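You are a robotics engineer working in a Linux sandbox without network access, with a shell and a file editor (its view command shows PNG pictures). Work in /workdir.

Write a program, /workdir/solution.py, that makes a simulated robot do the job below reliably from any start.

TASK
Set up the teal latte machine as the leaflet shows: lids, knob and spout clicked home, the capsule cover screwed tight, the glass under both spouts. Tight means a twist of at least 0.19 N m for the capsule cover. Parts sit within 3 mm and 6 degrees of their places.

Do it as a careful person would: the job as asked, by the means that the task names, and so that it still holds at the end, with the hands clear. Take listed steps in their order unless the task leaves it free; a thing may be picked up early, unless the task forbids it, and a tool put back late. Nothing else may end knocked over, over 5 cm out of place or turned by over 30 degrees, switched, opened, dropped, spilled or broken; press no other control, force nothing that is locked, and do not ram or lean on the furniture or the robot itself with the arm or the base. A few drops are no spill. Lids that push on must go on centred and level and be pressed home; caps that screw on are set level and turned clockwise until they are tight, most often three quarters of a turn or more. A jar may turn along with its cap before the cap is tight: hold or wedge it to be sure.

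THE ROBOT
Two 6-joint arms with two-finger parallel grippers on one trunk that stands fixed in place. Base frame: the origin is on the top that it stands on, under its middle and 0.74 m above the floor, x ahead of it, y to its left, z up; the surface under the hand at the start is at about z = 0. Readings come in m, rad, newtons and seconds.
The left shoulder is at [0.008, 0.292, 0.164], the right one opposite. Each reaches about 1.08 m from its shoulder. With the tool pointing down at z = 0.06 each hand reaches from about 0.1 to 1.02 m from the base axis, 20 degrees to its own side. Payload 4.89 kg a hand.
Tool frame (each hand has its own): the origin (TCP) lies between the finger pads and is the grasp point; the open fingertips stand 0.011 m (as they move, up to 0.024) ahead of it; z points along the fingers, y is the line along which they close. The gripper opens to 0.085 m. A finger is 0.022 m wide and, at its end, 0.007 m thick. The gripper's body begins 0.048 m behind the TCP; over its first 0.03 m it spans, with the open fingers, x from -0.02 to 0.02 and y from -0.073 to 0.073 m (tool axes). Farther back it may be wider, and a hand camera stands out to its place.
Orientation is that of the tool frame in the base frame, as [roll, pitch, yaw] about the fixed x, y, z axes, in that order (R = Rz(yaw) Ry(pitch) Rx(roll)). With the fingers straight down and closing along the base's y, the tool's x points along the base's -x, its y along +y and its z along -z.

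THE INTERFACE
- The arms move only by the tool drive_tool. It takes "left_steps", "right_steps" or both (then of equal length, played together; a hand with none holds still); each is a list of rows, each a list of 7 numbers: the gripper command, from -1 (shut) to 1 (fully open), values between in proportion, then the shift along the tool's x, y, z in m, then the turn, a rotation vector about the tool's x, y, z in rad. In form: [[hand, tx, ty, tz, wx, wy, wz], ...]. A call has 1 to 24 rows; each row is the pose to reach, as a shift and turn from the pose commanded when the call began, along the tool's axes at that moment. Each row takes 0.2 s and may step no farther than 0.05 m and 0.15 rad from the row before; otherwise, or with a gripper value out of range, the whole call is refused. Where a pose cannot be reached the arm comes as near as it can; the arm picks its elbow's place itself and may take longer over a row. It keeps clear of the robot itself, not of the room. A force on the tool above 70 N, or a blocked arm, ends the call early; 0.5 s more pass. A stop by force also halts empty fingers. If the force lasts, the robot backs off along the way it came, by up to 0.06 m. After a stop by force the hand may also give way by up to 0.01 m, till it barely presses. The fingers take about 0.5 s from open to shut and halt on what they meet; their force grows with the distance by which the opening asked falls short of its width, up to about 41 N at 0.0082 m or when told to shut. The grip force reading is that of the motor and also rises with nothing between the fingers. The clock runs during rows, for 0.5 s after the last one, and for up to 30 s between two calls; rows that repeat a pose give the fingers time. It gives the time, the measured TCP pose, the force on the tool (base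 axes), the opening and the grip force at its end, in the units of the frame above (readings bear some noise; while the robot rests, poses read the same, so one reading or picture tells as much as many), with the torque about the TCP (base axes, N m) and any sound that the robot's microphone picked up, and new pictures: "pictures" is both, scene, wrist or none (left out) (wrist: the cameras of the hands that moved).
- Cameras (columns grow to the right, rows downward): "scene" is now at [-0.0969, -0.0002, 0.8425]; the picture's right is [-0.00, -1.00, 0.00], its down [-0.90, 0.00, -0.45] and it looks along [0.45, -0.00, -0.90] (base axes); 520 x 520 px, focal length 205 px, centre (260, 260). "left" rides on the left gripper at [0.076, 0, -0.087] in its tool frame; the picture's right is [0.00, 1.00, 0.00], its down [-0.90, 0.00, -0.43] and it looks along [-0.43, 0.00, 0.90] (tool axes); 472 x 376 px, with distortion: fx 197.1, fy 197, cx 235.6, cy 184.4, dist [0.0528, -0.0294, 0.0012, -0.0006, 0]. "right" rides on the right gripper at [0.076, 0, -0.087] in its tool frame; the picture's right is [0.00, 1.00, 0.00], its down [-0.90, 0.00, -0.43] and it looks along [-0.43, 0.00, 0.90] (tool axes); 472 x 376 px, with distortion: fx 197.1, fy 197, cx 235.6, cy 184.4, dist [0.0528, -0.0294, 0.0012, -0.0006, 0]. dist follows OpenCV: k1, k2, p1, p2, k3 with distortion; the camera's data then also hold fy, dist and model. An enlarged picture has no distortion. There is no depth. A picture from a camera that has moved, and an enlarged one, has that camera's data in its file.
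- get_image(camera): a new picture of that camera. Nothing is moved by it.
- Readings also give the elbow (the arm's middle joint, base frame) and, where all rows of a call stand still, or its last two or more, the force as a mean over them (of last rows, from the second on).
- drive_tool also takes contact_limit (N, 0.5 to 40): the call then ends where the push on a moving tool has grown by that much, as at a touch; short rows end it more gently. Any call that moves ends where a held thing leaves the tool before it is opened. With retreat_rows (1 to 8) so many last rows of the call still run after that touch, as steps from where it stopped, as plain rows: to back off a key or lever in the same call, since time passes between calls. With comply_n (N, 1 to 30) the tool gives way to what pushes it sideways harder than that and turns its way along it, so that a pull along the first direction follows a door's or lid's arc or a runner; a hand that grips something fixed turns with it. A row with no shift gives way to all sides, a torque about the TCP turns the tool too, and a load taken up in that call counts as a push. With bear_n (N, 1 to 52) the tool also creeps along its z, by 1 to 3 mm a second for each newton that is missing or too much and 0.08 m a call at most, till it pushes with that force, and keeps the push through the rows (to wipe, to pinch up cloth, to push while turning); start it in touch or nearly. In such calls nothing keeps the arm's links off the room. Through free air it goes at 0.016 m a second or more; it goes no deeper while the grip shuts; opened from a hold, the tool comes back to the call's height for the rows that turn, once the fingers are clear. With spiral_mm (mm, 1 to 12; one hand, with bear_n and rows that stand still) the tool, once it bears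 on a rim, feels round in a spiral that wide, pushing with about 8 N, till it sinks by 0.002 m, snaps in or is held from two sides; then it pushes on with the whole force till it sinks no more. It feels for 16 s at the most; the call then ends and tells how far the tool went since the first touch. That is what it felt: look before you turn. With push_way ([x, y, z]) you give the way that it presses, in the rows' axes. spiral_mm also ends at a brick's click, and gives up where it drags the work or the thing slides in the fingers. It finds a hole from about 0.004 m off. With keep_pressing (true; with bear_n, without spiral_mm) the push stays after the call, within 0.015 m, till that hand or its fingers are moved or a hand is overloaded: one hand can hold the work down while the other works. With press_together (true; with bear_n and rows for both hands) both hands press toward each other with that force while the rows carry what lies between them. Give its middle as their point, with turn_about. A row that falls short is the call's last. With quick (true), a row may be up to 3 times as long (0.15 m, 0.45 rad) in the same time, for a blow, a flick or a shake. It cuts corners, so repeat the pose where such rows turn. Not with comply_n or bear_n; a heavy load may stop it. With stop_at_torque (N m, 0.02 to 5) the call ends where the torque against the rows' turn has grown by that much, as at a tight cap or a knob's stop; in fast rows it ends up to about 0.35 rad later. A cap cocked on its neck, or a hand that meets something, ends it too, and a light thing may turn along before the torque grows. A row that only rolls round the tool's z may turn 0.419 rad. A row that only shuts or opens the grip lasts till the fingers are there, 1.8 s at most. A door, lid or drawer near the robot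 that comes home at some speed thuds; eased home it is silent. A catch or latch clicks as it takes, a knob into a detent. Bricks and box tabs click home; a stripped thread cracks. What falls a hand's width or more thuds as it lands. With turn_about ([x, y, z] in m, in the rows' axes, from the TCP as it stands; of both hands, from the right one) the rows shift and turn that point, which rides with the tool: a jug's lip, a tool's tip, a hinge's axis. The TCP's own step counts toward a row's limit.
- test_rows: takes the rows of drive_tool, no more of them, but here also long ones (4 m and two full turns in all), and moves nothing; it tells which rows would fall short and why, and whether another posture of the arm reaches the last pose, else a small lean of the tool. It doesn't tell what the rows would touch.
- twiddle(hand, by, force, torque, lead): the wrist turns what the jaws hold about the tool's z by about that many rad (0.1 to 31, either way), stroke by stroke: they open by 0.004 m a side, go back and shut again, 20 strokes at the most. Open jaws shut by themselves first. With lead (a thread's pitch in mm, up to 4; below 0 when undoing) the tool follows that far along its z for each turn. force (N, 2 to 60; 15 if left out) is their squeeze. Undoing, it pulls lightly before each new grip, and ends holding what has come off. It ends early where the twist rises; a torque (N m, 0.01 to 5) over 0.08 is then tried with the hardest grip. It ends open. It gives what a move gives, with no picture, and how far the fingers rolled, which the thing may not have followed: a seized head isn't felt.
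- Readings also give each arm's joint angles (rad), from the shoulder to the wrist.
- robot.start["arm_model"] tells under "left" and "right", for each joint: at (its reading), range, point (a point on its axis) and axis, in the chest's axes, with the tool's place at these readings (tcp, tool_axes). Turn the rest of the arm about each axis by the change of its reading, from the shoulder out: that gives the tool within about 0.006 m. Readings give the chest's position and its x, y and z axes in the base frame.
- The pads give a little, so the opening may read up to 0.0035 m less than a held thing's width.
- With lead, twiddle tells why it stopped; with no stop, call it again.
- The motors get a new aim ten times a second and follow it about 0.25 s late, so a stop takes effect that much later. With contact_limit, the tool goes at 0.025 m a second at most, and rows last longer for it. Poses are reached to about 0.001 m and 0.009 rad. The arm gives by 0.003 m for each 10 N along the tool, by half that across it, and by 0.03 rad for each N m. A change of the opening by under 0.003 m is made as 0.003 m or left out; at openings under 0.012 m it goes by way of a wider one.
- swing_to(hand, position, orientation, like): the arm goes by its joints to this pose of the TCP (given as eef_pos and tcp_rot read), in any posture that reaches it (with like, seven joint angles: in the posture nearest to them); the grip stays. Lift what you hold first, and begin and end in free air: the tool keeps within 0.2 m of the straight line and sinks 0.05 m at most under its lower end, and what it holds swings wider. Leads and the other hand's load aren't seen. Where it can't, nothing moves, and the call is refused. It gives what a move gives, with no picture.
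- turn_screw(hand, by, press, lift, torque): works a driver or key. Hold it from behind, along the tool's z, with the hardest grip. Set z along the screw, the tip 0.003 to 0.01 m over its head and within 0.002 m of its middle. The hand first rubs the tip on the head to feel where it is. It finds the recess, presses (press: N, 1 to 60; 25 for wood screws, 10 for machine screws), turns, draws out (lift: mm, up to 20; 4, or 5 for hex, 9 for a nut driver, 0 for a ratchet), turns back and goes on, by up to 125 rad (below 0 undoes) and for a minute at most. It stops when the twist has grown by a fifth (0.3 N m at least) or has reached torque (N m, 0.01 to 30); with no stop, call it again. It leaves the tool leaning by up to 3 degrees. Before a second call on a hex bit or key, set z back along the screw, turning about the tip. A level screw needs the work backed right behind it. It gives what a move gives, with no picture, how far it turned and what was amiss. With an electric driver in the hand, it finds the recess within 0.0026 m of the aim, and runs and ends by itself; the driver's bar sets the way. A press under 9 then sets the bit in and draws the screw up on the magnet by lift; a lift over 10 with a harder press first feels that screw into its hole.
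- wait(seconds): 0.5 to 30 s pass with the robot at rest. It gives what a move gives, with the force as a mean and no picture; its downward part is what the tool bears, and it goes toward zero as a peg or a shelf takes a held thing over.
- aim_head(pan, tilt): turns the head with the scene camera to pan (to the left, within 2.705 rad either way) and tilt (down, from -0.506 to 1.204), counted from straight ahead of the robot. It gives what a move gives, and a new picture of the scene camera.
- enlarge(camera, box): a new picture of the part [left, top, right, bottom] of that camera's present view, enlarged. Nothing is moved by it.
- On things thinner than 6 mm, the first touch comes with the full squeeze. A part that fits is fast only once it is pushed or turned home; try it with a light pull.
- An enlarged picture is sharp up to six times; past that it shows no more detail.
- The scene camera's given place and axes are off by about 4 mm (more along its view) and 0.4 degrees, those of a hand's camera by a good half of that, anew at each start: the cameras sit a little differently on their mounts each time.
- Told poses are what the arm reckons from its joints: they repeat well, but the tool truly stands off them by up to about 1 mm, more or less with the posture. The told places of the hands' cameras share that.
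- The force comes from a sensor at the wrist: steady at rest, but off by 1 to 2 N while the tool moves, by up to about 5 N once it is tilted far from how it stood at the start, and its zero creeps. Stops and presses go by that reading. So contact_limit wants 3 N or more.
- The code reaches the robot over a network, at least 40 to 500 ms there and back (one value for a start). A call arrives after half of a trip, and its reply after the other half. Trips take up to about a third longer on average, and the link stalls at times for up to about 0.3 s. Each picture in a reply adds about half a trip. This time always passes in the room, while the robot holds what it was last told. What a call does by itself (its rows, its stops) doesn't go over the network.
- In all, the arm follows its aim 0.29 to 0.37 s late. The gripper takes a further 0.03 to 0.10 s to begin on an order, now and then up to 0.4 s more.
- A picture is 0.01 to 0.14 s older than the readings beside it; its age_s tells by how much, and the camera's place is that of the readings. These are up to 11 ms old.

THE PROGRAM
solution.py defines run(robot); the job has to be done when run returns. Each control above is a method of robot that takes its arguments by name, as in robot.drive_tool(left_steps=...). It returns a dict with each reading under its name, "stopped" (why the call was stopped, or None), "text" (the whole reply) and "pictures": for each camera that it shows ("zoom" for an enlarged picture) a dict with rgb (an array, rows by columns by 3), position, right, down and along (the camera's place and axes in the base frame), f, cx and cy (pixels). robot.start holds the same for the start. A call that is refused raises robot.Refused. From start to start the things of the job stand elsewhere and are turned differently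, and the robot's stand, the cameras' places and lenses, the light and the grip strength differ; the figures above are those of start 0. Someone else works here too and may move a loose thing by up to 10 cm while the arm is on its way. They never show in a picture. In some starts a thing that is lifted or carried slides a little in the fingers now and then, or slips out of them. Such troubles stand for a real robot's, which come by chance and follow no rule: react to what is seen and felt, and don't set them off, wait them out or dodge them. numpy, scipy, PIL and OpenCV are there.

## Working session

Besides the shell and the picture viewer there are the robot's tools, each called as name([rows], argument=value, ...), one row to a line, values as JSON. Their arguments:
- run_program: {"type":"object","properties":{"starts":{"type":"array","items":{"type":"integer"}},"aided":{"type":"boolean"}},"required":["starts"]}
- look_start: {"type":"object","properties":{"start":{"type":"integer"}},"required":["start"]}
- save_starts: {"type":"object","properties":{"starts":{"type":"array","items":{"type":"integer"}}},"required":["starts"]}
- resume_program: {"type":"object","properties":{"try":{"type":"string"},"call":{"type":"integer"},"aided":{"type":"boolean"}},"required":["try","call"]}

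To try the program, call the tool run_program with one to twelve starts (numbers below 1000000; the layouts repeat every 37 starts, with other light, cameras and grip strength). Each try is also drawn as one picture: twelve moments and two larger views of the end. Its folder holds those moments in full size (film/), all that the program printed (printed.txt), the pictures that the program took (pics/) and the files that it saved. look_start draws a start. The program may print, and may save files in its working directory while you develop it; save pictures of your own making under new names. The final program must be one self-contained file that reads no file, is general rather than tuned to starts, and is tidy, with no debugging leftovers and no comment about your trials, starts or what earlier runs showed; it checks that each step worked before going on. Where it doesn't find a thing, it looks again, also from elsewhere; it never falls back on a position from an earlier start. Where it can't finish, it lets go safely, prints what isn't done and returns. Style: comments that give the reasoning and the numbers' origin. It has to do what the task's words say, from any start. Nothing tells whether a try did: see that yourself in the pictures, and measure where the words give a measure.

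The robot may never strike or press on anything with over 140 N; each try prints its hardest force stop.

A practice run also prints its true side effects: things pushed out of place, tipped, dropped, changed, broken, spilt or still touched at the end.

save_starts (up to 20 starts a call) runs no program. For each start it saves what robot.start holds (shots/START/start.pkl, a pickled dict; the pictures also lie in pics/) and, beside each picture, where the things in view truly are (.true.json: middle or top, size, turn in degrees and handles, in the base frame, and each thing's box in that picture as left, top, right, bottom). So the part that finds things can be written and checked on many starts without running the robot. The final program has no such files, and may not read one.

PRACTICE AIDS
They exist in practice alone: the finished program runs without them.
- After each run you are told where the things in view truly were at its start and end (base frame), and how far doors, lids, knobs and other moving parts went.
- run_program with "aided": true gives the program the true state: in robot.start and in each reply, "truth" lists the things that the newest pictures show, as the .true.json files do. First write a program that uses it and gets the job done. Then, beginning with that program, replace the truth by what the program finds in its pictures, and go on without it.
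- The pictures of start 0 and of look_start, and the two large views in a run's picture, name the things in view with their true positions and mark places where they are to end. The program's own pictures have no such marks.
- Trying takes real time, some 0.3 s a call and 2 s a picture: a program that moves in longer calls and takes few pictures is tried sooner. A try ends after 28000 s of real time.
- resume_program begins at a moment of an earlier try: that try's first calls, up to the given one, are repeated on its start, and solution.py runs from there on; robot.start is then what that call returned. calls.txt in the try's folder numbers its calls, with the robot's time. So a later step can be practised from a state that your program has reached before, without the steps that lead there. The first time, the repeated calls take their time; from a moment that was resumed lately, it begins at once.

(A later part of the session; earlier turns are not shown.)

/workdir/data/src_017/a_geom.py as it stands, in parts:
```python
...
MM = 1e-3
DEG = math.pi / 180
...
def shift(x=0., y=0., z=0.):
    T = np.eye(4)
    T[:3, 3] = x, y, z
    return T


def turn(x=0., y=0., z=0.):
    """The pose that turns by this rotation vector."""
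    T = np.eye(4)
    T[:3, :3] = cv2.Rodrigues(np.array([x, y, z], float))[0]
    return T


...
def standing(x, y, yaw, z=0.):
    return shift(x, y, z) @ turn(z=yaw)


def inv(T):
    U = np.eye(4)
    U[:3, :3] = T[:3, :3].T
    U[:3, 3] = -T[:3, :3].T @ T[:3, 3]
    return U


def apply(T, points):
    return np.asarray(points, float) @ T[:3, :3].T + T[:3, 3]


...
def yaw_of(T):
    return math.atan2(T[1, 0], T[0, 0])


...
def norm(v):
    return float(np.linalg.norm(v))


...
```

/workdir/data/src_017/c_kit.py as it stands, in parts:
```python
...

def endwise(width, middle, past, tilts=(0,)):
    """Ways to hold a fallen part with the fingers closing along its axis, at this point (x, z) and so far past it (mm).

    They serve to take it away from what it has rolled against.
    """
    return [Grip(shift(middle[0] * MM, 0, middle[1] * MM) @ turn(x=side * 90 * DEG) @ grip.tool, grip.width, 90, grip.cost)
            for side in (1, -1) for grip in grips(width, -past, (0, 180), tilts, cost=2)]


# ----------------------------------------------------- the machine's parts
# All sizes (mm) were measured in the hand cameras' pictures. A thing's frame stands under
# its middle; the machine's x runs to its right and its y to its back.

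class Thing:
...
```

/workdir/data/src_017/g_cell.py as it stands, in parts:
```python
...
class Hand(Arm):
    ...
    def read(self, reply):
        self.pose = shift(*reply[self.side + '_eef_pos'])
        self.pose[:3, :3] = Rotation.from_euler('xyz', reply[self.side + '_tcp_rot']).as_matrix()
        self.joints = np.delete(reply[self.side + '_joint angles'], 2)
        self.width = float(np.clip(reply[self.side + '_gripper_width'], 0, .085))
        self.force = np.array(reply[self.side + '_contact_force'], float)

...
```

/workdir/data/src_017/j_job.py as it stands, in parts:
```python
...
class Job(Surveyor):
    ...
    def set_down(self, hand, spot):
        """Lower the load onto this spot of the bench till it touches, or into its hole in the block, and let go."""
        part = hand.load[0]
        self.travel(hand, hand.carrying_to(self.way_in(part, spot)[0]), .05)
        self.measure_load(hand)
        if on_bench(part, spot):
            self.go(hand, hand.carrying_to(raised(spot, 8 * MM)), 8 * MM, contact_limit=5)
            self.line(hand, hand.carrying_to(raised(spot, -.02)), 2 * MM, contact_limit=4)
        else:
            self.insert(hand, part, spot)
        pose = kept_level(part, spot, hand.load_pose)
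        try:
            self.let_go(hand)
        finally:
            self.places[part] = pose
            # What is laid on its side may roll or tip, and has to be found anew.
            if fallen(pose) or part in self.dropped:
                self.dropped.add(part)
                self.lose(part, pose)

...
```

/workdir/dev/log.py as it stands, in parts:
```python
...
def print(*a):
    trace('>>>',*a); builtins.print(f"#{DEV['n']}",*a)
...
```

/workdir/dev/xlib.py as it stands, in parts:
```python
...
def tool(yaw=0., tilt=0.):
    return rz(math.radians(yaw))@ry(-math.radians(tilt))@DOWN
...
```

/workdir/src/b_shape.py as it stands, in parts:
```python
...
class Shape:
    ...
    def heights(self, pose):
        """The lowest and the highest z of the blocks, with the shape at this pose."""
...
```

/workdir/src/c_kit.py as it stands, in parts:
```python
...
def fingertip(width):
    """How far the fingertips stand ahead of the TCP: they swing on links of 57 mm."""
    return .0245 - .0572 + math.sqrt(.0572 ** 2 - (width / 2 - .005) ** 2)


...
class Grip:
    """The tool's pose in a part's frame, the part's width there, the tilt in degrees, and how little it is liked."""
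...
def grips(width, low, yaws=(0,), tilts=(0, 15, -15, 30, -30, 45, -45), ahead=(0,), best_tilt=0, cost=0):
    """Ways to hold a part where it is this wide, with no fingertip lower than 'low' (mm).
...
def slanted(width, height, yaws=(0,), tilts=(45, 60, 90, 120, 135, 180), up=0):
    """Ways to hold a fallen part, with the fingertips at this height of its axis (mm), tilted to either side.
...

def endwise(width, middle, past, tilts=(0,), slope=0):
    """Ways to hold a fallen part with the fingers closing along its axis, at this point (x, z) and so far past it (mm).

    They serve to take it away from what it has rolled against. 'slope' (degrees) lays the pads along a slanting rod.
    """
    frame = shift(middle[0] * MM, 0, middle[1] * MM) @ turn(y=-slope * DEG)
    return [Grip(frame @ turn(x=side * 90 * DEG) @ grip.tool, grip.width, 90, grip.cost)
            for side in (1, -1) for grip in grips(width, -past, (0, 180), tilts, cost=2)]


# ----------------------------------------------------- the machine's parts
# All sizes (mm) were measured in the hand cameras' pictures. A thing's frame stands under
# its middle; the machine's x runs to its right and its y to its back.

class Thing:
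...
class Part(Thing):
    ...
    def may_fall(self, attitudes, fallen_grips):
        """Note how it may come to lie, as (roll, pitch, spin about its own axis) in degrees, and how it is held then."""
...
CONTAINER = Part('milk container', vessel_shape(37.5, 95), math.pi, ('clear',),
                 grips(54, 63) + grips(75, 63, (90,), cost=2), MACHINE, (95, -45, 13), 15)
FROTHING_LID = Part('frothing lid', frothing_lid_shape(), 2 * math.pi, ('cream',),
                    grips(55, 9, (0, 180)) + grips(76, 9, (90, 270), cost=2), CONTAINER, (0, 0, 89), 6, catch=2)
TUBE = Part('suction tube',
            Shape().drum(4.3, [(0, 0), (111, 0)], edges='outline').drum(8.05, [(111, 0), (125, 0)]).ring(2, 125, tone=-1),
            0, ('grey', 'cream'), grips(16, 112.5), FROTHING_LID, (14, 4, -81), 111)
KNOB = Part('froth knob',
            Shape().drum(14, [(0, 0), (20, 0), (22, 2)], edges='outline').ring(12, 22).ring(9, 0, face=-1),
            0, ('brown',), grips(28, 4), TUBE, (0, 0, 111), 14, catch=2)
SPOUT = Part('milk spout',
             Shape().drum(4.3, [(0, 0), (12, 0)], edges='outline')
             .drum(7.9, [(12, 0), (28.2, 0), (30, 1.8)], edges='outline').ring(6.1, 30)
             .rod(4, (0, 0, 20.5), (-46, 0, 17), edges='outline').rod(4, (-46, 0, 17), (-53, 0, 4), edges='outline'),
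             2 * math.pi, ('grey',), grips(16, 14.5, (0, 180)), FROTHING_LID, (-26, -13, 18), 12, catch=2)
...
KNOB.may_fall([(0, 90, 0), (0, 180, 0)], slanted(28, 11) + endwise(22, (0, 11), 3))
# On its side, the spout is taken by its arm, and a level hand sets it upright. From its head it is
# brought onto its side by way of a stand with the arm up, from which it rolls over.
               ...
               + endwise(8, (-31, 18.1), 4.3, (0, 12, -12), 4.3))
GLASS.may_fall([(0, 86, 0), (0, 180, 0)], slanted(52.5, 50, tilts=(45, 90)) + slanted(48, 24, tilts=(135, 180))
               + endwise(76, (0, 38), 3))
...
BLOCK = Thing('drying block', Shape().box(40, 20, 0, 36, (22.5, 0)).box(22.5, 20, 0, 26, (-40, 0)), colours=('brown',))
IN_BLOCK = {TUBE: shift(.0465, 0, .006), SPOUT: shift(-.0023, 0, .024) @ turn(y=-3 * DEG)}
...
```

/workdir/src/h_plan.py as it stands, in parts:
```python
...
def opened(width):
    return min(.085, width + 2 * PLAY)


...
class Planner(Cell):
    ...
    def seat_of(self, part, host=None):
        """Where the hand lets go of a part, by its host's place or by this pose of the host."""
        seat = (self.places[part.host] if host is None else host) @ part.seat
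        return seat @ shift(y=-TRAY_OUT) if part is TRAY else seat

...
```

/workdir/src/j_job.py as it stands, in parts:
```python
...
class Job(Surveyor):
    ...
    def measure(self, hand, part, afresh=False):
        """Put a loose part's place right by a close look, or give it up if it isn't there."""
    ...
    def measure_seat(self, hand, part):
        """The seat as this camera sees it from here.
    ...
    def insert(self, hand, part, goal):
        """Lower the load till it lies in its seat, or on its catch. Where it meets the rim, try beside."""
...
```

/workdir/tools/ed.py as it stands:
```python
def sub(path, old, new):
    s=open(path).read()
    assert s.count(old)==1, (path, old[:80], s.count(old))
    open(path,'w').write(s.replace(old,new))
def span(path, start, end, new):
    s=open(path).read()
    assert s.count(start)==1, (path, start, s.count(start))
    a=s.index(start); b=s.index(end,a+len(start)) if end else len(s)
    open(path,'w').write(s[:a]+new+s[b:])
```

```bash
cd /workdir && cat src/j_job.py; cat tools/build.py
```

```text
# ---------------------------------------------------------------- the job

# Where a part lands on its seat's rim, it is tried at these offsets (m), in steps smaller than the tightest fit.
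# The fingers centre it between them, so it is likelier to be off along the pads (x).
PECKS = sorted(((.9 * MM * (i + j % 2 / 2), .8 * MM * j) for i in range(-5, 5) for j in range(-3, 4)),
               key=lambda peck: math.hypot(peck[0] / 1.6, peck[1]))[:40]


class Job(Surveyor):

    # --- measuring

    def measure(self, hand, part, afresh=False):
        """Put a loose part's place right by a close look, or give it up if it isn't there."""
        pose = self.places[part]
        view = self.look(hand, apply(pose, part.shape.hull))
        view.places = without(self.places, part)
        # The tube, where it stands just in front of the lens, hides a whole part.
        if visible(view, part.shape, pose) < .2:
            return
        if afresh:
            # From some sides it can't be told which way a lying part's mouth points.
            lying = [attitude for attitude in self.attitudes([part]) if fallen(attitude[1])]
            _, _, self.places[part] = identify(view, lying, (part, pose))
            if lean_of(inv(pose) @ self.places[part]) > 30 * DEG:
                raise Trouble(f'the {part.name} lies otherwise than it seemed')
        self.places[part], met = locate(view, part, pose)
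        # The earlier look was good to 4 mm. A part that has been moved may still fit with some of its edges.
        if met < .45 or norm((middle_of(part, self.places[part]) - middle_of(part, pose))[:3, 3]) > 8 * MM:
            self.lose(part, pose)
            raise Trouble(f'the {part.name} does not show where it was')

    def measure_load(self, hand):
        """See how the load sits in the fingers, where it may have slid. If the picture doesn't tell, touch will."""
        part, pose = hand.load[0], hand.load_pose
        view = self.look(hand, apply(pose, part.shape.hull), .02)
        pads = hand.pose @ shift(z=fingertip(hand.width) - 7 * MM)
        found, met = seek(view, part.shape, pose, BY_ITS_HEAD if part in IN_BLOCK else IN_HAND, pads)
        if met > .4:
            hand.load = part, inv(hand.pose) @ found

    def measure_seat(self, hand, part):
        """The seat as this camera sees it from here.

        The load is measured from the same place, so the errors of camera and arm cancel out.
        """
        host = self.places[part.host]
        reach = max(part.radius + .015, .045)
        mouth = apply(host @ part.seat, [(x, y, part.depth) for x in (-reach, reach) for y in (-reach, reach)])
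        view = self.look(hand, mouth, 0)
        # By itself a dark or a clear host can mislead, so the machine is first fitted with all that sits on it.
        seen = inv(view.pose) @ host
        x, met = fit([(view, thing.shape, lambda x, there=inv(host) @ self.places[thing]: seen @ nudge(x) @ there)
                      for thing in (MACHINE, *self.seated)], AS_A_WHOLE, (5, 3, 2, 1.2, .8, .8))
        # If the machine has just been found anew, it is this picture that is poor.
        if met < .4 and not self.failures[MACHINE, part]:
            self.failures[MACHINE, part] += 1
            self.lose(MACHINE, self.places[MACHINE])
            raise Trouble('the machine does not show where it was')
        closer, met = refit(view, part.host.shape, host @ nudge(x), WITH_PLAY, (2, 1, .8, .8))
        return self.seat_of(part, closer if met > SEEN else host @ nudge(x))

    # --- taking

    def take(self, plan):
        part, hand, width = plan.part, plan.hand, plan.grip.width
        self.idle(self.other(hand), [plan.rest])
        self.travel(hand, hover(part, self.places[part], plan.tool))
        self.jaws(hand, opened(width))
        self.measure(hand, part, afresh=fallen(self.places[part]))
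        goal = self.places[part] @ plan.tool
        self.go(hand, hover(part, self.places[part], plan.tool))
        self.line(hand, goal, contact_limit=5)
        # The lowest grips leave only a millimetre under the fingers, so a touch at the very end is the bench.
        if norm(hand.pose[:3, 3] - goal[:3, 3]) > 3 * MM:
            self.lose(part, self.places[part])
            raise Trouble(f'the fingers met something on their way down to the {part.name}')
        # Someone may have moved it meanwhile, so the last look comes just before the fingers shut.
        self.measure(hand, part)
        pose = self.places[part]
        self.settle(hand, pose @ plan.tool, within=.4 * MM)
        # The capsule is thin and gets half the squeeze.
        self.jaws(hand, width - (4 * MM if part is CAPSULE else 10 * MM))
        if not hand.opening + MM < hand.width < width + 2 * MM:
            self.jaws(hand, opened(width))
            self.lose(part, pose)
            raise Trouble(f'the fingers did not meet the {part.name}')
        hand.load = part, inv(hand.pose) @ self.places.pop(part)
        self.go(hand, hover(part, pose, plan.tool), .012)
        self.measure_load(hand)

    # --- placing

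    def set_down(self, hand, spot):
        """Lower the load onto this spot of the bench till it touches, or into the hole there, and let go."""
        part = hand.load[0]
        self.travel(hand, hand.carrying_to(self.way_in(part, spot)[0]), .05)
        self.measure_load(hand)
        if on_bench(part, spot):
            self.go(hand, hand.carrying_to(raised(spot, 8 * MM)), 8 * MM, contact_limit=5)
            self.line(hand, hand.carrying_to(raised(spot, -.02)), 2 * MM, contact_limit=4)
        else:
            if norm((inv(self.seat_of(part)) @ spot)[:3, 3]) < .01:
                spot = self.measure_seat(hand, part) @ inv(self.seat_of(part)) @ spot
            self.insert(hand, part, spot)
        pose = kept_level(part, spot, hand.load_pose)
        try:
            self.let_go(hand)
        finally:
            self.places[part] = pose
            # What is laid on its side may roll or tip, and has to be found anew.
            if fallen(pose) or part in self.dropped:
                self.dropped.add(part)
                self.lose(part, pose)

    def put(self, plan):
        part, hand = plan.part, plan.hand
        self.idle(self.other(hand), [plan.rest])
        # The machine may have been moved meanwhile, by up to 0.1 m.
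        self.travel(hand, hand.carrying_to(self.way_in(part, self.seat_of(part) @ plan.spin)[0]), .11)
        self.measure_load(hand)
        goal = self.measure_seat(hand, part) @ plan.spin
        if part is GLASS:
            # It has only millimetres to spare over the grid's edge, and may have slid down in the fingers.
            self.go(hand, hand.carrying_to(self.way_in(part, goal)[0]), contact_limit=5)
        self.insert(hand, part, goal)
        try:
            if part is COVER:
                self.screw(hand)
            elif part.catch and plan.grip in part.grips:
                # The pads hold some 25 N along them before they slide.
                self.press(hand, 18)
        finally:
            # Whatever goes wrong now, a pull at the part would take its host along.
            self.let_go(hand)
        self.places[part] = goal
        self.finish(hand, part, shift(*self.places[MACHINE][:3, 1] * TRAY_OUT * (part is TRAY)) @ goal)

    def finish(self, hand, part, home):
        """Bring a part that has entered its seat to this pose, and check it."""
        if part is TRAY:
            self.slide_tray(hand)
        elif part.catch and part is not COVER and not self.fast:
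            self.press_with_fingertips(hand, part)
        self.places[part] = home
        self.check(hand, part, home)

    def insert(self, hand, part, goal):
        """Lower the load till it lies in its seat, or on its catch. Where it meets the rim, try beside."""
        def entered():
            """The glass just stands on the grid. Other parts must be about halfway from rim to catch."""
            slack = np.clip(.4 * (part.depth - part.catch), 2 * MM, 5 * MM) if part.depth else 5 * MM
            return hand.load_pose[2, 3] - goal[2, 3] < part.catch + slack

        # A push on the rim of a wide part would tip it in the fingers; a thin stem may rub as it goes in.
        limit = 7 if part in (TUBE, KNOB, SPOUT) else 4
        for peck in PECKS[:1] * 2 + PECKS[1:] * bool(part.depth):
            _, entry, there = self.way_in(part, shift(*apply(turn(z=hand.pads_yaw), (*peck, 0))) @ goal)
            self.go(hand, hand.carrying_to(entry), 8 * MM, contact_limit=5)
            self.settle(hand, hand.carrying_to(entry), hand.load[1][:3, 3])
            self.line(hand, hand.carrying_to(raised(there, -3 * MM)), 1.5 * MM, contact_limit=limit)
            if not entered():
                self.measure_load(hand)
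            if entered():
                return
            self.go(hand, raised(hand.pose, entry[2, 3] - hand.load_pose[2, 3]), 5 * MM)
        raise Trouble(f'the {part.name} does not go into its seat')

    def press(self, hand, force):
        """Push down till there is a click or this force. The arm gives, so that 3 mm add 7 N."""
        start, free, asked = hand.pose, hand.force[2], 0
        while not self.fast and hand.force[2] - free < force and asked < (force / 2 + 3) * MM:
            asked += 3 * MM
            if self.drive(hand, [raised(hand.pose, -k * MM) for k in (1, 2, 3, 3, 3)])['stopped']:
                return
        if asked:
            # Rows count from the pose that was asked for: this only takes the strain off the arm.
            self.line(hand, raised(hand.pose, asked - (start[2, 3] - hand.pose[2, 3])), 4 * MM)

    def press_with_fingertips(self, hand, part):
        """Push a part home from above, with more than the 45 N that the stiffest catch takes."""
        way = self.fingertip_press(hand, part)
        if way is None:
            raise Trouble(f'no room to press the {part.name} home')
        self.jaws(hand, 0)
        self.travel(hand, way[0])
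        for _ in range(2):
            self.go(hand, raised(way[1], 6 * MM), contact_limit=5)
            self.line(hand, raised(way[1], -4 * MM), 1.5 * MM, contact_limit=4)
            self.press(hand, 50)
            self.go(hand, way[0])
            if self.fast:
                return

    def screw(self, hand):
        """Turn the cover till it is tight: 0.3 N m, half as much again as is asked for."""
        rolled = 0
        for _ in range(4):
            text = self.call('twiddle', hand=hand.side, by=6.3, force=25, torque=.3, lead=2)['text']
            rolled += float(re.search(r'rolled: ([-\d.]+)', text)[1])
            if 'torque asked' in text:
                break
        self.fast = 'torque asked' in text and rolled > 1.5 * math.pi
        if not self.fast:
            # Tight after less than three quarters of a turn, it sits cocked; never tight, it has missed the thread.
            self.call('twiddle', hand=hand.side, by=-min(rolled, 9) - 2, force=25, lead=-2)
            raise Trouble('the capsule cover has not run down its thread')

    def let_go(self, hand):
        if hand.load:
            self.places[hand.load[0]], hand.load = hand.load_pose, None
        self.jaws(hand, opened(hand.width + MM))
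        self.go(hand, backed(hand.pose), .012)

    def slide_tray(self, hand):
        way = self.tray_push(hand, self.places)
        if way is None:
            raise Trouble('no room to push the drip tray in')
        above, before, home = way
        self.jaws(hand, 0)
        self.travel(hand, above)
        self.go(hand, before, contact_limit=5)
        self.line(hand, between(before, home, 1.12), 2.5 * MM, contact_limit=5)
        self.go(hand, between(hand.pose, before, .3))
        self.go(hand, raised(hand.pose, .06))

    def check(self, hand, part, goal):
        """See that a part has stayed in its seat, if need be by a second look from elsewhere."""
        if hand.opening < .01:
            self.jaws(hand, .085)
        # The cover's handle may have come to point anywhere.
        spins = part.turns[:12] if part is COVER else [np.eye(4)]
        view = self.look(hand, apply(goal, part.shape.hull))
        for again in (False, True):
            view = again and self.go_and_see(hand, part, goal, .012, distance=.25) or view
            pose = max((goal @ spin for spin in spins), key=lambda pose: refit(view, part.shape, pose, LET_GO[0])[1])
            found, met = seek(view, part.shape, pose, LET_GO, middle_of(part, pose), doubt=.08)
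            off = inv(goal) @ found
            # Without a click, only its height can tell that a part is past its catch. The cover has to be tight.
            past = not part.catch or part is not COVER and off[2, 3] < part.catch / 2
            askew = lean_of(off) if len(part.turns) > 2 else norm(rotvec(off))
            placed = met > .4 and norm(off[:2, 3]) < 2.4 * MM and abs(off[2, 3]) < 3 * MM and askew < 4.5 * DEG
            if placed and past or self.fast and (placed or again):
                # What looks the same turned by half counts as unturned, since further seats go by its axes.
                seat = self.places[part.host] @ part.seat
                self.places[part] = seat @ turn(z=yaw_of(inv(seat) @ found) * (part is COVER))
                self.seated.append(part)
                return
        self.places[part] = found
        if met < SEEN:
            self.lose(part, goal)
        raise Trouble(f'the {part.name} does not sit in its place')

    # --- the whole job

    def back_off(self):
        """Bring a hand that is among things out into free air: up, back along itself, or out of the bay."""
        for hand in self.hands:
            space = self.space(hand)
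            here = space.gaps(hand.joints, hand.width, hand.load)[0]
            if here < .015 or hand.pose[2, 3] < .12:
                lines = [chain([hand.pose, shift(*length * way) @ hand.pose], 5)[1:]
                         for way in (UP, -hand.pose[:3, 2], np.array([-1, 0, .03])) for length in (.07, .03)]
                gaps = np.array([space.gaps(hand.solve(line), hand.width, hand.load) for line in lines])
                merits = np.where(gaps.min(1) > min(here, 0) - 2 * MM, gaps.sum(1), -np.inf)
                if np.isfinite(merits.max()):
                    self.line(hand, lines[merits.argmax()][-1], .01, contact_limit=10)

    def choose(self, part):
        """The plan that puts a part in, or that makes way for it; if need be, with both arms out of the way."""
        for _ in range(2):
            if plan := self.plan(part) or self.detour(part):
                return plan
            self.retire(*self.hands)
        return None

    def home_of(self, part):
        """Where a part that has entered its seat, and is not held, has to end; or None."""
        for spin in part.turns if part in self.places else ():
            seat = self.places[part.host] @ part.seat
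            x, y, z = apply(inv(seat), self.places[part][:3, 3])
            if (abs(x) < 4 * MM and -4 * MM - TRAY_OUT * (part is TRAY) < y < 4 * MM and z < part.catch + 3 * MM
                    and norm(rotvec(inv(seat @ spin) @ self.places[part])) < 10 * DEG):
                return seat @ spin
        return None

    def hand_on(self, plan, tries):
        """Bring a load to where it was to go, by what is known now; or else set it down, to be taken afresh."""
        onward = self.plan(plan.part, plan.spot, plan) if tries < (4 if plan.part in IN_BLOCK else 2) else None
        if onward and onward.spot is None:
            self.put(onward)
        elif onward:
            self.idle(self.other(plan.hand), [onward.rest])
            self.set_down(plan.hand, onward.spot @ onward.spin)
        elif (spot := self.parking(plan.hand)) is not None:
            self.set_down(plan.hand, spot)
        else:
            self.retire(*self.hands)
            raise Trouble(f'no room to set the {plan.part.name} down')

    def install(self, part):
        """Take a part to its seat and bring it home, setting aside what is in the way."""
        plan, tries, troubled, self.fast = None, 0, False, False
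        for _ in range(30):
            try:
                if troubled:
                    self.back_off()
                troubled = False
                self.survey(part)
                if plan and plan.hand.load:
                    self.hand_on(plan, tries)
                # What will not go home at the second time is taken out and put in afresh.
                elif plan and (home := self.home_of(part)) is not None and (self.fast or tries < 2):
                    self.finish(plan.hand, part, home)
                else:
                    plan, tries = self.choose(part), 0
                    if not plan:
                        break
                    self.take(plan)
            except Trouble as trouble:
                print(f'Trouble: {trouble}.')
                troubled, tries = True, tries + 1
                if plan:
                    self.failures.update([(plan.hand, plan.grip), (plan.hand, plan.part)])
                if max(self.failures[MACHINE], self.failures[part]) > 2:
                    break
            if part in self.seated:
                return
        raise Trouble(f'the {part.name} could not be fitted')

    def wind_up(self):
        """Set down what is still held, and bring the hands clear."""
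        self.wary |= bool(self.missing())
        for hand in sorted(self.hands, key=lambda hand: not hand.load):
            try:
                self.back_off()
                if hand.load and (spot := self.parking(hand)) is not None:
                    self.set_down(hand, spot)
                self.retire(hand)
            except Trouble as trouble:
                print(f'Trouble: {trouble}.')


def run(robot):
    job = Job(robot)
    try:
        for part in PARTS:
            job.install(part)
    except Exception as trouble:
        # Whatever the reason, the hands must not be left holding something, or among the things.
        print(f'Giving up: {trouble}.')
    job.wind_up()
    left = [part.name for part in PARTS if part not in job.seated]
    print(f'Not fitted: {", ".join(left)}.' if left else 'The latte machine is set up.')
import sys,glob
parts=sorted(glob.glob('/workdir/src/*.py'))+['/workdir/dev/%s.py'%n for n in sys.argv[1:]]
open('/workdir/solution.py','w').write(''.join(open(p).read() for p in parts))
compile(open('/workdir/solution.py').read(),'solution.py','exec')
print('built',sum(1 for _ in open('/workdir/solution.py')),'lines')
```

```bash
cd /workdir && cat tools/t50.py; cat dev/sabo.py; cat dev/cases1.py; cat dev/log.py | head -80; ls runs | tail -3 2>/dev/null; ls
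```

```text
LAYOUT_M={0: [0.373, -0.061], 1: [0.397, -0.015], 2: [0.357, 0.035], 3: [0.373, 0.084], 4: [0.345, 0.083], 5: [0.407, 0.072], 6: [0.395, 0.083], 7: [0.385, 0.027], 8: [0.306, -0.015], 9: [0.421, -0.066], 10: [0.351, -0.01], 11: [0.406, 0.102]}

def _layout():
    c=DEV['truth']['teal latte machine']['centre'][:2]
    return min(LAYOUT_M,key=lambda i:norm(np.subtract(LAYOUT_M[i],c)))
def _spill(job,hand,tilt):
    part=hand.load[0]; trace(f"#{DEV['n']} == SPILL {part.name} {tilt}")
    for spot in itertools.islice(job.spots(part,hand.load_pose,part.falls[0][0]),0,None,8):
        tools=[]
        for z in (.06,.09,.12,.16):
            for yaw in range(0,360,30):
                for s in (1,-1):
                    T=tool_at((*spot[:2,3],z),yaw*DEG,s*min(tilt,130)*DEG,hand.width); q=hand.solve(T)[0]
                    if np.isfinite(q).all() and job.space(hand).gaps(q,.085,hand.load)[0]>.012: tools.append((z*30+np.abs(q-hand.joints).sum()*.3-lean_of(T@hand.load[1]),q))
        for _,q in sorted(tools,key=lambda t:t[0])[:12]:
            if job.route(hand,q) is not None:
                job.gets_to(hand,[q])
                job.robot.drive_tool(**{hand.side+'_steps':[[1,0,0,0,0,0,0]]*5})
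                job.drive(hand,[hand.pose]*3)
                return
    trace('no way to spill')
_take=Job.take
def _take_and_spill(self,plan):
    _take(self,plan)
    tilt=DEV['spill'].pop(plan.part,None)
    if tilt: _spill(self,plan.hand,tilt)
Job.take=_take_and_spill
def _rest(part,att):
    p=copy.copy(part); p.falls=[]; Part.may_fall(p,[att],[]); return p.falls[0][0]
def _lay_plan(job,part,att):
    old=part.grips; part.grips=old+part.fallen_grips+(grips(43,13.5,(90,),(60,-60,68,-68))+grips(55,6.5,(0,),(60,-60,68,-68)) if part is TANK_LID else [])
    try: return job.aside(part,bool,_rest(part,att))
    finally: part.grips=old
def _lay(job,part,atts):
    for att in atts:
        job.survey(part); trace(f"#{DEV['n']} == LAY {part.name} {att}")
        plan=_lay_plan(job,part,att)
        if not plan and fallen(job.places[part]):
            plan=next(filter(None,(job.aside(part,lambda places:(s:=copy.copy(job),setattr(s,'places',places),_lay_plan(s,part,att))[2],r) for r,_ in part.falls if abs(lean_of(r)-lean_of(job.places[part]))<.1)),None)
            if plan: job.take(plan); job.hand_on(plan,0); job.survey(part); plan=_lay_plan(job,part,att)
        if not plan: print('cannot lay',part.name,att); return
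        job.take(plan); job.hand_on(plan,0)
    job.hunches=[]; job.dropped.add(part); job.lose(part,standing(*plan.spot[:2,3]+(.04,.03),0)); job.retire(*job.hands)
    job.call('get_image',camera='scene'); t=[t for n,t in DEV['truth'].items() if TRUE_NAMES.get(n) is part][0]
    print('LAID',part.name,t['centre'],t.get('tilt'))
def _run(robot):
    order,DEV['spill']=CASES.get(_layout(),(PARTS,{})); DEV['spill']=dict(DEV['spill'])
    job=Job(robot)
    for part in order:
        if part.host is MACHINE or part.host in job.seated:
            try:
                if isinstance(DEV['spill'].get(part),list):
                    try: _lay(job,part,DEV['spill'].pop(part))
                    except Trouble as trouble: print('while laying:',trouble); job.wind_up()
                job.install(part)
            except Trouble as trouble:
                print(f'Giving up: {trouble}.'); job.wind_up()
            except Exception:
                trace(traceback.format_exc()); builtins.print(traceback.format_exc()[-500:]); job.wind_up()
    job.wind_up()
    print('Not fitted:',[part.name for part in order if part not in job.seated])
MILK=[CONTAINER,FROTHING_LID,TUBE,KNOB,SPOUT]
SIDE,HEAD=(0,90,0),(0,180,0)
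CASES={0:(MILK,{KNOB:[SIDE],SPOUT:[(90,0,4.3)]}),
 1:([CAPSULE,COVER],{CAPSULE:[(0,105.7,0)],COVER:[(0,90,45)]}),
 2:(MILK[:2]+[SPOUT],{FROTHING_LID:[SIDE],SPOUT:60}),
 3:(MILK,{KNOB:[SIDE,HEAD],SPOUT:[(-90,0,-4.3)]}),
 4:([CAPSULE,COVER],{CAPSULE:[(0,105.7,0),HEAD],COVER:[(0,90,90),(0,150,90)]}),
 5:([TRAY,GRID,GLASS],{GLASS:[(0,86,0)],TRAY:[(90,0,0)]}),
 6:([TANK,TANK_LID,CONTAINER],{TANK_LID:[(112,0,0)],CONTAINER:[SIDE]}),
 7:([TRAY,GRID,GLASS],{GLASS:[(0,86,0),HEAD],GRID:[(105,0,0)]}),
 8:(MILK,{FROTHING_LID:[SIDE,(180,0,0)],TUBE:60,SPOUT:60}),
 9:([TRAY,TANK,TANK_LID],{TRAY:[(90,0,0),(180,0,0)],TANK:[SIDE],TANK_LID:80}),
}

import pickle, traceback, os, builtins, time as _time
from PIL import Image as _Image
np.set_printoptions(precision=2,suppress=True,linewidth=200)
DEV={'truth':{},'n':0,'log':[],'job':None,'fits':[],'t':0,'notes':[]}
os.makedirs('fits',exist_ok=True)
_TR=open('trace.txt','w')
def trace(*a): builtins.print(*a,file=_TR,flush=True)
def print(*a):
    trace('>>>',*a); builtins.print(f"#{DEV['n']}",*a)
SHAPES={id(t.shape):t for t in TRUE_NAMES.values()}
class _Robot:
    def __init__(s,robot): s.robot=robot; s.start=robot.start; s.Refused=robot.Refused
    def __getattr__(s,control):
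        def f(**a):
            DEV['n']+=1; r=getattr(s.robot,control)(**a); DEV['last']=r; return r
        return f
_call=Cell.call
def _logged(self,control,**a):
    DEV['job']=self; DEV['last']=None
    try: return _call(self,control,**a)
    finally:
        if DEV['last']: _note(self,control,a,DEV['last'])
def _note(self,control,a,r):
    DEV['t']=r.get('time',DEV['t'])
    for t in r.get('truth') or []:
        o=DEV['truth'].get(t['name']); DEV['truth'][t['name']]=t
        th=TRUE_NAMES.get(t['name'])
        if o and th in self.places and th not in self.seated and DEV.get('stage')!='slide_tray' and norm(np.subtract(o['centre'],t['centre']))>.004 and norm(np.subtract(t['centre'][:2],self.places[th][:2,3]))>(.03 if th is SPOUT else .006): print(f"TRUTH MOVED {t['name']} {o['centre']} -> {t['centre']} tilt {t.get('tilt')}")
    extra=[l for l in r['text'].split('\n') if l and not l.startswith(('left_','right_','time','chest','head pan','left:','right:','zoom','scene','left joints allow','right joints allow'))]
    h=[x for x in self.hands if x.side+'_steps' in a or a.get('hand')==x.side]
    if h and (r['stopped'] or extra or control!='drive_tool' or DEV.get('all')):
        h=h[0]; txt=' | '.join(extra).replace('the force on the tool changed by as much as was asked; the commanded pose now lies on the row\'s line, as far along as the tool got','TOUCH')
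        trace(f"    #{DEV['n']} t={r['time']:.0f} {control} {h.side} p={h.pose[:3,3]*1e3} F={h.force} M={np.array(r[h.side+'_moment'])} w={h.width*1e3:.1f} ff={r[h.side+'_finger_force']}", txt[:330])
    for k,p in r['pictures'].items():
        DEV['log'].append(dict(p,n=DEV['n'],kind=k,cam=a.get('camera'),truth=dict(DEV['truth']),seen=[t['name'] for t in r.get('truth') or []],stage=DEV.get('stage'),
            places={t.name:P.copy() for t,P in self.places.items()},seated=[t.name for t in self.seated],scene_mount=self.scene.mount.copy(),
            hunches=[(t.name,P.copy()) for t,P in self.hunches],dropped=[t.name for t in self.dropped],
            hands={x.side:dict(pose=x.pose.copy(),joints=x.joints.copy(),width=x.width,mount=x.camera.mount.copy(),on_carrier=x.camera.on_carrier,load=x.load and (x.load[0].name,x.load[1].copy())) for x in self.hands}))
        DEV['log'][-1]['rgb']=cv2.imencode('.png',p['rgb'])[1]
Cell.call=_logged
def _vs(thing,T):
    tr=true_places(DEV['truth'].values()).get(thing)
    return '' if tr is None else f"vs truth {(T[:3,3]-tr[:3,3])*1e3} {wrap(yaw_of(T)-yaw_of(tr),thing.period or 1e-9)/DEG:.1f}"
def _save(v,shape,T,label):
    im=v.rgb.copy()
    for p in v.edges(shape,inv(v.pose)@T)[1]: cv2.circle(im,tuple(np.round(p*8).astype(int)),6,(255,0,0),-1,cv2.LINE_AA,3)
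    cv2.putText(im,f"{DEV['n']} {label}",(3,14),0,.5,(255,255,0),1,cv2.LINE_AA)
    _Image.fromarray(im).save(f"fits/{DEV['n']:04d}_{label[:-5].replace(' ','_')}.jpg",quality=85)
_refit=refit
def refit(view,shape,pose,spread,*a,**k):
    new,met=_refit(view,shape,pose,spread,*a,**k)
    if not DEV.get('seeking') and DEV.get('stage') in ('measure_seat','calibrate'): DEV['fits'].append((view,shape,pose,new,met))
    return new,met
_seek=seek
def seek(view,shape,pose,*a,**k):
    DEV['seeking']=True
    try: new,met=_seek(view,shape,pose,*a,**k)
    finally: DEV['seeking']=False
    if DEV.get('stage') in ('measure','measure_load','check'): DEV['fits'].append((view,shape,pose,new,met))
    return new,met
_fit=fit
def fit(terms,spread,reaches,start=0.):
    x,met=_fit(terms,spread,reaches,start)
    if spread is AS_A_WHOLE: trace(f"    #{DEV['n']} whole met {met:.2f} x {x/MM_DEG}")
    return x,met
_cands=candidates
def candidates(rests,views):
    t0=_time.process_time(); out=_cands(rests,views)
    trace(f"    #{DEV['n']} search {len(rests)} rests, {len(views)} views, {_time.process_time()-t0:.1f} s")
    for m,t,T in out[:16]:
        if m>.3: trace(f"        {m:.2f} {t.name} {T[:3,3]*1e3} lean {lean_of(T)/DEG:.0f} {_vs(t,T)}")
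    return out
_ident=identify
def identify(view,things,hunch):
    m,t,T=out=_ident(view,things,hunch)
    trace(f"    #{DEV['n']} identify {hunch[0].name} -> {m:.2f} {t.name} {T[:3,3]*1e3} lean {lean_of(T)/DEG:.0f} {_vs(t,T)}")
    _save(view,t.shape,T,f"{t.name} {m:.2f}")
    return out
_judge=judge
017_start194
017_start195
017_start196
data
dev
pics
runs
shots
solution.py
src
start0
toolscat: tools/t50.py: No such file or directory
```

```bash
cd /workdir && ls tools dev; find . -name "t50.py" | head; cat $(find . -name "t50.py" | head -1); cat tools/ed.py
```

```text
dev:
aided.py
cases.py
cases1.py
e1.py
e2.py
e3.py
e4.py
log.py
m1.py
m2.py
m3.py
m4.py
m5.py
m6.py
mkatt.py
names.py
only_survey.py
sabo.py
t1.py
t10.py
t11.py
t12.py
t13.py
t14.py
t15.py
t16.py
t17.py
t18.py
t19.py
t2.py
t20.py
t21.py
t22.py
t23.py
t24.py
t25.py
t26.py
t27.py
t28.py
t29.py
t3.py
t30.py
t31.py
t32.py
t33.py
t34.py
t35.py
t36.py
t4.py
t40.py
t41.py
t5.py
t50.py
t51.py
t52.py
t53.py
t54.py
t55.py
t56.py
t57.py
t58.py
t59.py
t6.py
t60.py
t61.py
t7.py
t70.py
t71.py
t72.py
t73.py
t74.py
t75.py
t76.py
t77.py
t78.py
t79.py
t8.py
t80.py
t81.py
t82.py
t83.py
t84.py
t85.py
t86.py
t87.py
t88.py
t89.py
t9.py
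t90.py
xlib.py

tools:
build.py
dims.py
dv.py
ed.py
layouts.py
mets.py
mont.py
showlog.py
tri.py
./dev/t50.py
__name__='x'
exec(open('/workdir/dev/t2.py').read())
def drop(j,part,rest,r):
    a,b=j.places[part][:2,3],j.places[MACHINE][:2,3]
    for _ in range(1000):
        xy=a+(b-a)*r.uniform(0,1)+r.normal(0,.04,2)
        T=standing(*xy,r.uniform(0,6.28))@rest
        if clearance(apply(T,part.shape.hull),without(j.places,part,BENCH)).min()>.004 and xy[0]>.1: return T
names=sys.argv[2].split(','); N=int(sys.argv[1])
for part in PARTS:
  if not any(n in part.name for n in names): continue
  for k,(rest,_) in enumerate(part.falls):
    res=[]
    if round(lean_of(rest)/DEG) in (75,98) or (len(sys.argv)>3 and lean_of(rest)<2): continue
    for seed in range(N):
        r=np.random.default_rng(seed*100+k); i=(seed*5+k)%12
        j=Job(Fake(i)); j.places.update(true_places(layout(i).values()))
        if part not in j.places: j.places[part]=standing(.3,.3,0)
        for q in PARTS[:PARTS.index(part)]: j.places[q]=j.places[q.host]@q.seat; j.seated.append(q)
        for h in j.hands: h.joints=j.rests(h)[0]
        j.places[part]=T0=drop(j,part,rest,r); j.dropped.add(part); t=time.time(); notes=[]
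        gap=clearance(apply(T0,part.shape.hull),without(j.places,part,BENCH)).min()
        for _ in range(7):
            p=j.plan(part) or j.detour(part)
            if not p: notes.append('NONE'); break
            G=goal_of(j,p); j.other(p.hand).joints=p.rest; p.hand.joints=p.hand.solve(backed(G@p.tool))[0]; j.places[p.part]={75:standing(*G[:2,3],yaw_of(G)),98:standing(*G[:2,3],yaw_of(G)+r.uniform(0,6))@SPOUT.falls[r.integers(2)][0]}.get(round(lean_of(G)/DEG),G)
            if p.spot is None: notes.append('seat'); break
            notes.append(f'{lean_of(G)/DEG:.0f}' if p.part is part else p.part.name)
        else: notes.append('LOOP')
        res.append(f"{'>'.join(notes)}({gap*1e3:.0f}mm {time.time()-t:.0f}s)")
    print(f'{part.name:14s} fall {k} lean {lean_of(rest)/DEG:.0f}:',*res,flush=True)
def sub(path, old, new):
    s=open(path).read()
    assert s.count(old)==1, (path, old[:80], s.count(old))
    open(path,'w').write(s.replace(old,new))
def span(path, start, end, new):
    s=open(path).read()
    assert s.count(start)==1, (path, start, s.count(start))
    a=s.index(start); b=s.index(end,a+len(start)) if end else len(s)
    open(path,'w').write(s[:a]+new+s[b:])
```

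```bash
cd /workdir && cp data/src_017/h_plan.py src/h_plan.py && python3 - <<'EOF'
import sys; sys.path.insert(0,'tools')
from ed import *
span('src/c_kit.py','def endwise(','\n\n\n# ----------------------------------------------------- the machine','''def endwise(width, middle, past, tilts=(0,)):
    """Ways to hold a fallen part with the fingers closing along its axis, at this point (x, z) and so far past it (mm).

    They serve to take it away from what it has rolled against.
    """
    return [grip for side in (1, -1) for grip in
            within(shift(middle[0] * MM, 0, middle[1] * MM) @ turn(x=side * 90 * DEG),
                   grips(width, -past, (0, 180), tilts, cost=2))]


def within(frame, ways):
    """These grips, which count in this frame of a part, as grips on the part. They are far off its axis."""
    return [Grip(frame @ grip.tool, grip.width, 90, grip.cost) for grip in ways]''')
span('src/c_kit.py','# On its side, the spout is taken','GLASS.may_fall','''# On its side, the spout is turned by its nozzle, whose axis lies 4 mm over the bench; the pads' corners reach
# 3.5 mm past that. From its head it is brought onto its side by way of a stand with the arm up, from which it rolls over.
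SPOUT.may_fall([(90, 0, 4.3), (-90, 0, -4.3), (0, 98, 0), (0, 192, 0)],
               within(shift(-.053, 0, .004) @ turn(y=28.3 * DEG),
                      [grip for tilt in (36, 45, 58) for grip in
                       slanted(8, 0, (86, 94, 266, 274), (tilt,), up=11 - 3.5 / math.cos(tilt * DEG))])
               + slanted(15.8, 21, tilts=(45, 140, 180)) + endwise(30, (0, 15), 5, (0, 25, -25))
               + endwise(8, (-27, 18.5), 4.5, (0, 25, -25)))
''')
sub('src/j_job.py','''            if norm((inv(self.seat_of(part)) @ spot)[:3, 3]) < .01:
                spot = self.measure_seat(hand, part) @ inv(self.seat_of(part)) @ spot
''','''            self.measure(hand, BLOCK)
            spot = standing(*(self.places[BLOCK] @ IN_BLOCK[part])[:2, 3], yaw_of(spot), spot[2, 3])
''')
sub('src/j_job.py','or into the hole there, and','or into its hole in the block, and')
EOF
python3 tools/build.py && head -30 dev/t2.py && cat > dev/t91.py <<'EOF'
__name__='x'
exec(open('/workdir/dev/t2.py').read())
for k in (0,1):
    rest=SPOUT.falls[k][0]
    print('heights',SPOUT.shape.heights(rest), apply(rest,[(-.053,0,.004),(-.046,0,.017),(0,0,.02)])*1e3)
    for g in SPOUT.fallen_grips[:24]:
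        T=rest@g.tool
        if T[2,2]>-.3 or abs(T[2,1])>.1: continue
        w=opened(g.width)
        c=apply(T,[(x,y,fingertip(.008)) for x in (-.011,.011) for y in (-w/2-.007,w/2+.007)])
        print(np.round(T[2,:3],2),'low corners',np.round(np.sort(c[:,2])[:2]*1e3,1),'put tilt',round(math.acos(-g.tool[2,2])/DEG),'cost',round(g.cost,2))
EOF
python3 dev/t91.py
```

```text
built 2331 lines
exec(open('/workdir/tools/dv.py').read())
from layouts import layout
import time
def goal_of(j,p): return (j.seat_of(p.part) if p.spot is None else p.spot)@p.spin
def show(j,part,p,t,tag=''):
    G=goal_of(j,p); T=G@p.tool; m=inv(j.places[MACHINE])@T
    print(f'  {tag}{part.name:15s} cost {p.cost:5.1f} {p.hand.side:5s} rest {p.rest[0]/DEG:4.0f},{p.rest[1]:.1f} tilt {math.asin(T[2,0])/-DEG:4.0f} w {p.grip.width*1e3:.0f} cam dir {yaw_of(m)/DEG:5.0f} goal {G[:2,3]*1e3} t {time.time()-t:.1f}')
def play(j,quiet=False):
    notes=[]
    for h in j.hands: h.joints=j.rests(h)[0]
    for part in PARTS:
        for _ in range(6):
            if part not in j.places: break
            t=time.time(); p=j.plan(part) or j.detour(part)
            if not p: notes.append('NONE '+part.name); break
            moved=p.part; G=goal_of(j,p)
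            if not quiet or p.cost>9: show(j,moved,p,t,'* ' if p.spot is not None else '')
            j.other(p.hand).joints=p.rest; p.hand.joints=p.hand.solve(raised(backed(G@p.tool),0))[0]
            j.places[moved]=G
            if p.spot is None: break
            notes.append(f'{moved.name} for {part.name}')
        else: notes.append('LOOP '+part.name)
        j.places[part]=j.places[part.host]@part.seat; j.seated.append(part)
    return notes
if __name__=='__main__':
  for i in map(int,sys.argv[2:]):
    j=Job(Fake(i)); j.places.update(true_places(layout(i).values()))
    print('layout',i,[len(j.rests(h)) for h in j.hands], 'start gaps',[j.space(h).gaps(h.joints,.085)*1e3 for h in j.hands])
    t0=time.time(); print(play(j,sys.argv[1]=='q'),f'{time.time()-t0:.0f} s',flush=True)
heights (np.float64(-1.263089537204172e-05), np.float64(0.0158587135921009)) [[-28.61  11.     3.98]
 [-21.63  -2.     4.51]
 [ 24.24  -5.     7.96]]
[-0.79  0.   -0.62] low corners [0.5 0.6] put tilt 46 cost 0.3
[ 0.79 -0.   -0.62] low corners [0.5 0.6] put tilt 46 cost 0.3
[-0.68  0.   -0.73] low corners [0.5 0.7] put tilt 53 cost 0.0
[ 0.68 -0.   -0.73] low corners [0.5 0.7] put tilt 53 cost 0.0
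[-0.5   0.   -0.87] low corners [0.6 0.7] put tilt 64 cost 0.43
[ 0.5  -0.   -0.87] low corners [0.6 0.7] put tilt 64 cost 0.43
heights (np.float64(-1.263089537204172e-05), np.float64(0.0158587135921009)) [[-28.61 -11.     3.98]
 [-21.63   2.     4.51]
 [ 24.24   5.     7.96]]
[ 0.79  0.   -0.62] low corners [0.5 0.6] put tilt 46 cost 0.3
[-0.79 -0.   -0.62] low corners [0.5 0.6] put tilt 46 cost 0.3
[ 0.68  0.   -0.73] low corners [0.5 0.7] put tilt 53 cost 0.0
[-0.68 -0.   -0.73] low corners [0.5 0.7] put tilt 53 cost 0.0
[ 0.5   0.   -0.87] low corners [0.6 0.7] put tilt 64 cost 0.43
[-0.5  -0.   -0.87] low corners [0.6 0.7] put tilt 64 cost 0.43
```

```bash
cd /workdir && time python3 dev/t50.py 8 spout
```

```text
milk spout     fall 0 lean 90: 0>seat(28mm 2s) 90>0>seat(20mm 3s) 90>0>seat(12mm 3s) NONE(7mm 1s) 90>0>seat(36mm 3s) 90>0>seat(13mm 3s) 0>seat(22mm 1s) 90>0>seat(17mm 2s)
milk spout     fall 1 lean 90: 90>seat(12mm 2s) seat(35mm 2s) 90>seat(13mm 2s) NONE(6mm 24s) 90>seat(30mm 4s) 90>seat(8mm 4s) 90>seat(25mm 2s) 90>seat(19mm 2s)
milk spout     fall 3 lean 168: 168>98>NONE(60mm 30s) NONE(18mm 0s) 168>98>seat(50mm 9s) 168>98>90>seat(40mm 7s) NONE(5mm 0s) 98>0>seat(15mm 2s) NONE(18mm 19s) 98>seat(17mm 1s)
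real	2m10.451s
user	2m10.199s
sys	0m0.260s
```

```bash
cd /workdir && cat > dev/cases2.py <<'EOF'
MILK=[CONTAINER,FROTHING_LID,TUBE,KNOB,SPOUT]
CASES={i:(MILK,{SPOUT:60}) for i in range(12)}
EOF
python3 tools/build.py names log sabo cases2; sed -n 80,200p dev/log.py
```

```text
built 2541 lines
_judge=judge
def judge(views,thing,pose):
    r=_judge(views,thing,pose)
    if DEV.get('stage')=='review': trace(f"    #{DEV['n']} review {DEV['log'][-1]['cam']} {thing.name} met {r[1]:.2f} moved {norm(r[0][:3,3]-pose[:3,3])*1e3:.1f}", 'DOUBT' if r[1]<.4 or norm(r[0][:3,3]-pose[:3,3])>.005 else '')
    return r
def _flush():
    F=DEV['fits']; DEV['fits']=[]
    for v,shape,pose,new,met in F:
        key=id(shape)
        thing=SHAPES[key]; name=thing.name
        trace(f"    #{DEV['n']} {DEV.get('was')} {name} met {met:.2f} moved {(new[:3,3]-pose[:3,3])*1e3} {rotvec(inv(pose)@new)/DEG}",_vs(thing,new))
        _save(v,shape,new,f"{name} {met:.2f}")
def _wrap(name,announce,flush=False,after=None):
    f=getattr(Job,name,None)
    if f is None: return
    def g(self,*a,**k):
        d=[x.name if isinstance(x,Thing) else x.side if isinstance(x,Hand) else f"{x.part.name} [{x.hand.side} cost {x.cost:.1f} tilt {math.asin(np.clip(x.tool[2,0],-1,1))/-DEG:.0f} w {x.grip.width*1e3:.0f}{' BENCH' if x.spot is not None else ''}]" if isinstance(x,Plan) else '' for x in a]
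        if announce: trace(f"#{DEV['n']} t={DEV['t']:.0f} == {name}",*d)
        old=DEV.get('stage'); DEV['stage']=name; was=DEV.get('all')
        if name in ('press',): DEV['all']=True
        if flush: DEV['fits']=[]
        try: return f(self,*a,**k)
        finally:
            DEV['stage']=old; DEV['all']=was; DEV['was']=name
            if flush: _flush()
            if after: after(self,*a)
    setattr(Job,name,g)
def _short(self,hand,part,goal=None):
    if hand.load and goal is not None: trace(f"    {part.name}: load - goal {(hand.load_pose[:3,3]-goal[:3,3])*1e3} F={hand.force}")
def _cal(self,hand=None):
    c=hand.camera if hand else self.scene
    if MACHINE in self.places: trace('    mount',c.mount[:3]*1e3,c.mount[3:]/DEG,'machine',_vs(MACHINE,self.places[MACHINE]),'leaflet',_vs(LEAFLET,self.places.get(LEAFLET,np.eye(4))))
for _n in ('take','put','finish','set_down','slide_tray','press_with_fingertips','screw','back_off','detour','go_and_see','lose','wind_up','tiles','hand_on','righting','parking'): _wrap(_n,True)
_wrap('calibrate',True,True,after=_cal); _wrap('get_bearings',True,after=_cal)
for _n in ('review','follow_hunches'): _wrap(_n,False)
for _n in ('measure','measure_load','measure_seat','check'): _wrap(_n,False,True)
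for _n in ('insert','press'): _wrap(_n,False,after=_short)
_run=run
def run(robot):
    for t in robot.start.get('truth') or []: DEV['truth'][t['name']]=t
    try: _run(_Robot(robot))
    except Exception:
        trace(traceback.format_exc()); builtins.print(traceback.format_exc()[-600:])
    pickle.dump(DEV['log'],open('log.pkl','wb'))
    job=DEV['job']
    if DEV['truth']:
        job.call('get_image',camera='scene')
        TP=true_places(DEV['truth'].values()); W={MACHINE:TP[MACHINE]}; bad=[]
        for p in PARTS:
            W[p]=W[p.host]@p.seat; d=inv(W[p])@TP[p]; yaw=wrap(yaw_of(d),p.period if len(p.turns)<3 else 1e-9)/DEG
            trace('final',p.name,d[:3,3]*1e3,round(yaw,1))
            if norm(d[:3,3])>.0025 or abs(yaw)>4: bad.append(f"{p.name} {norm(d[:3,3])*1e3:.1f} mm {yaw:.0f} deg")
        builtins.print('off:',bad if len(bad)<4 else len(bad))
    builtins.print(f"calls {DEV['n']} time {DEV['t']:.0f} cpu {_time.process_time():.0f}")
```

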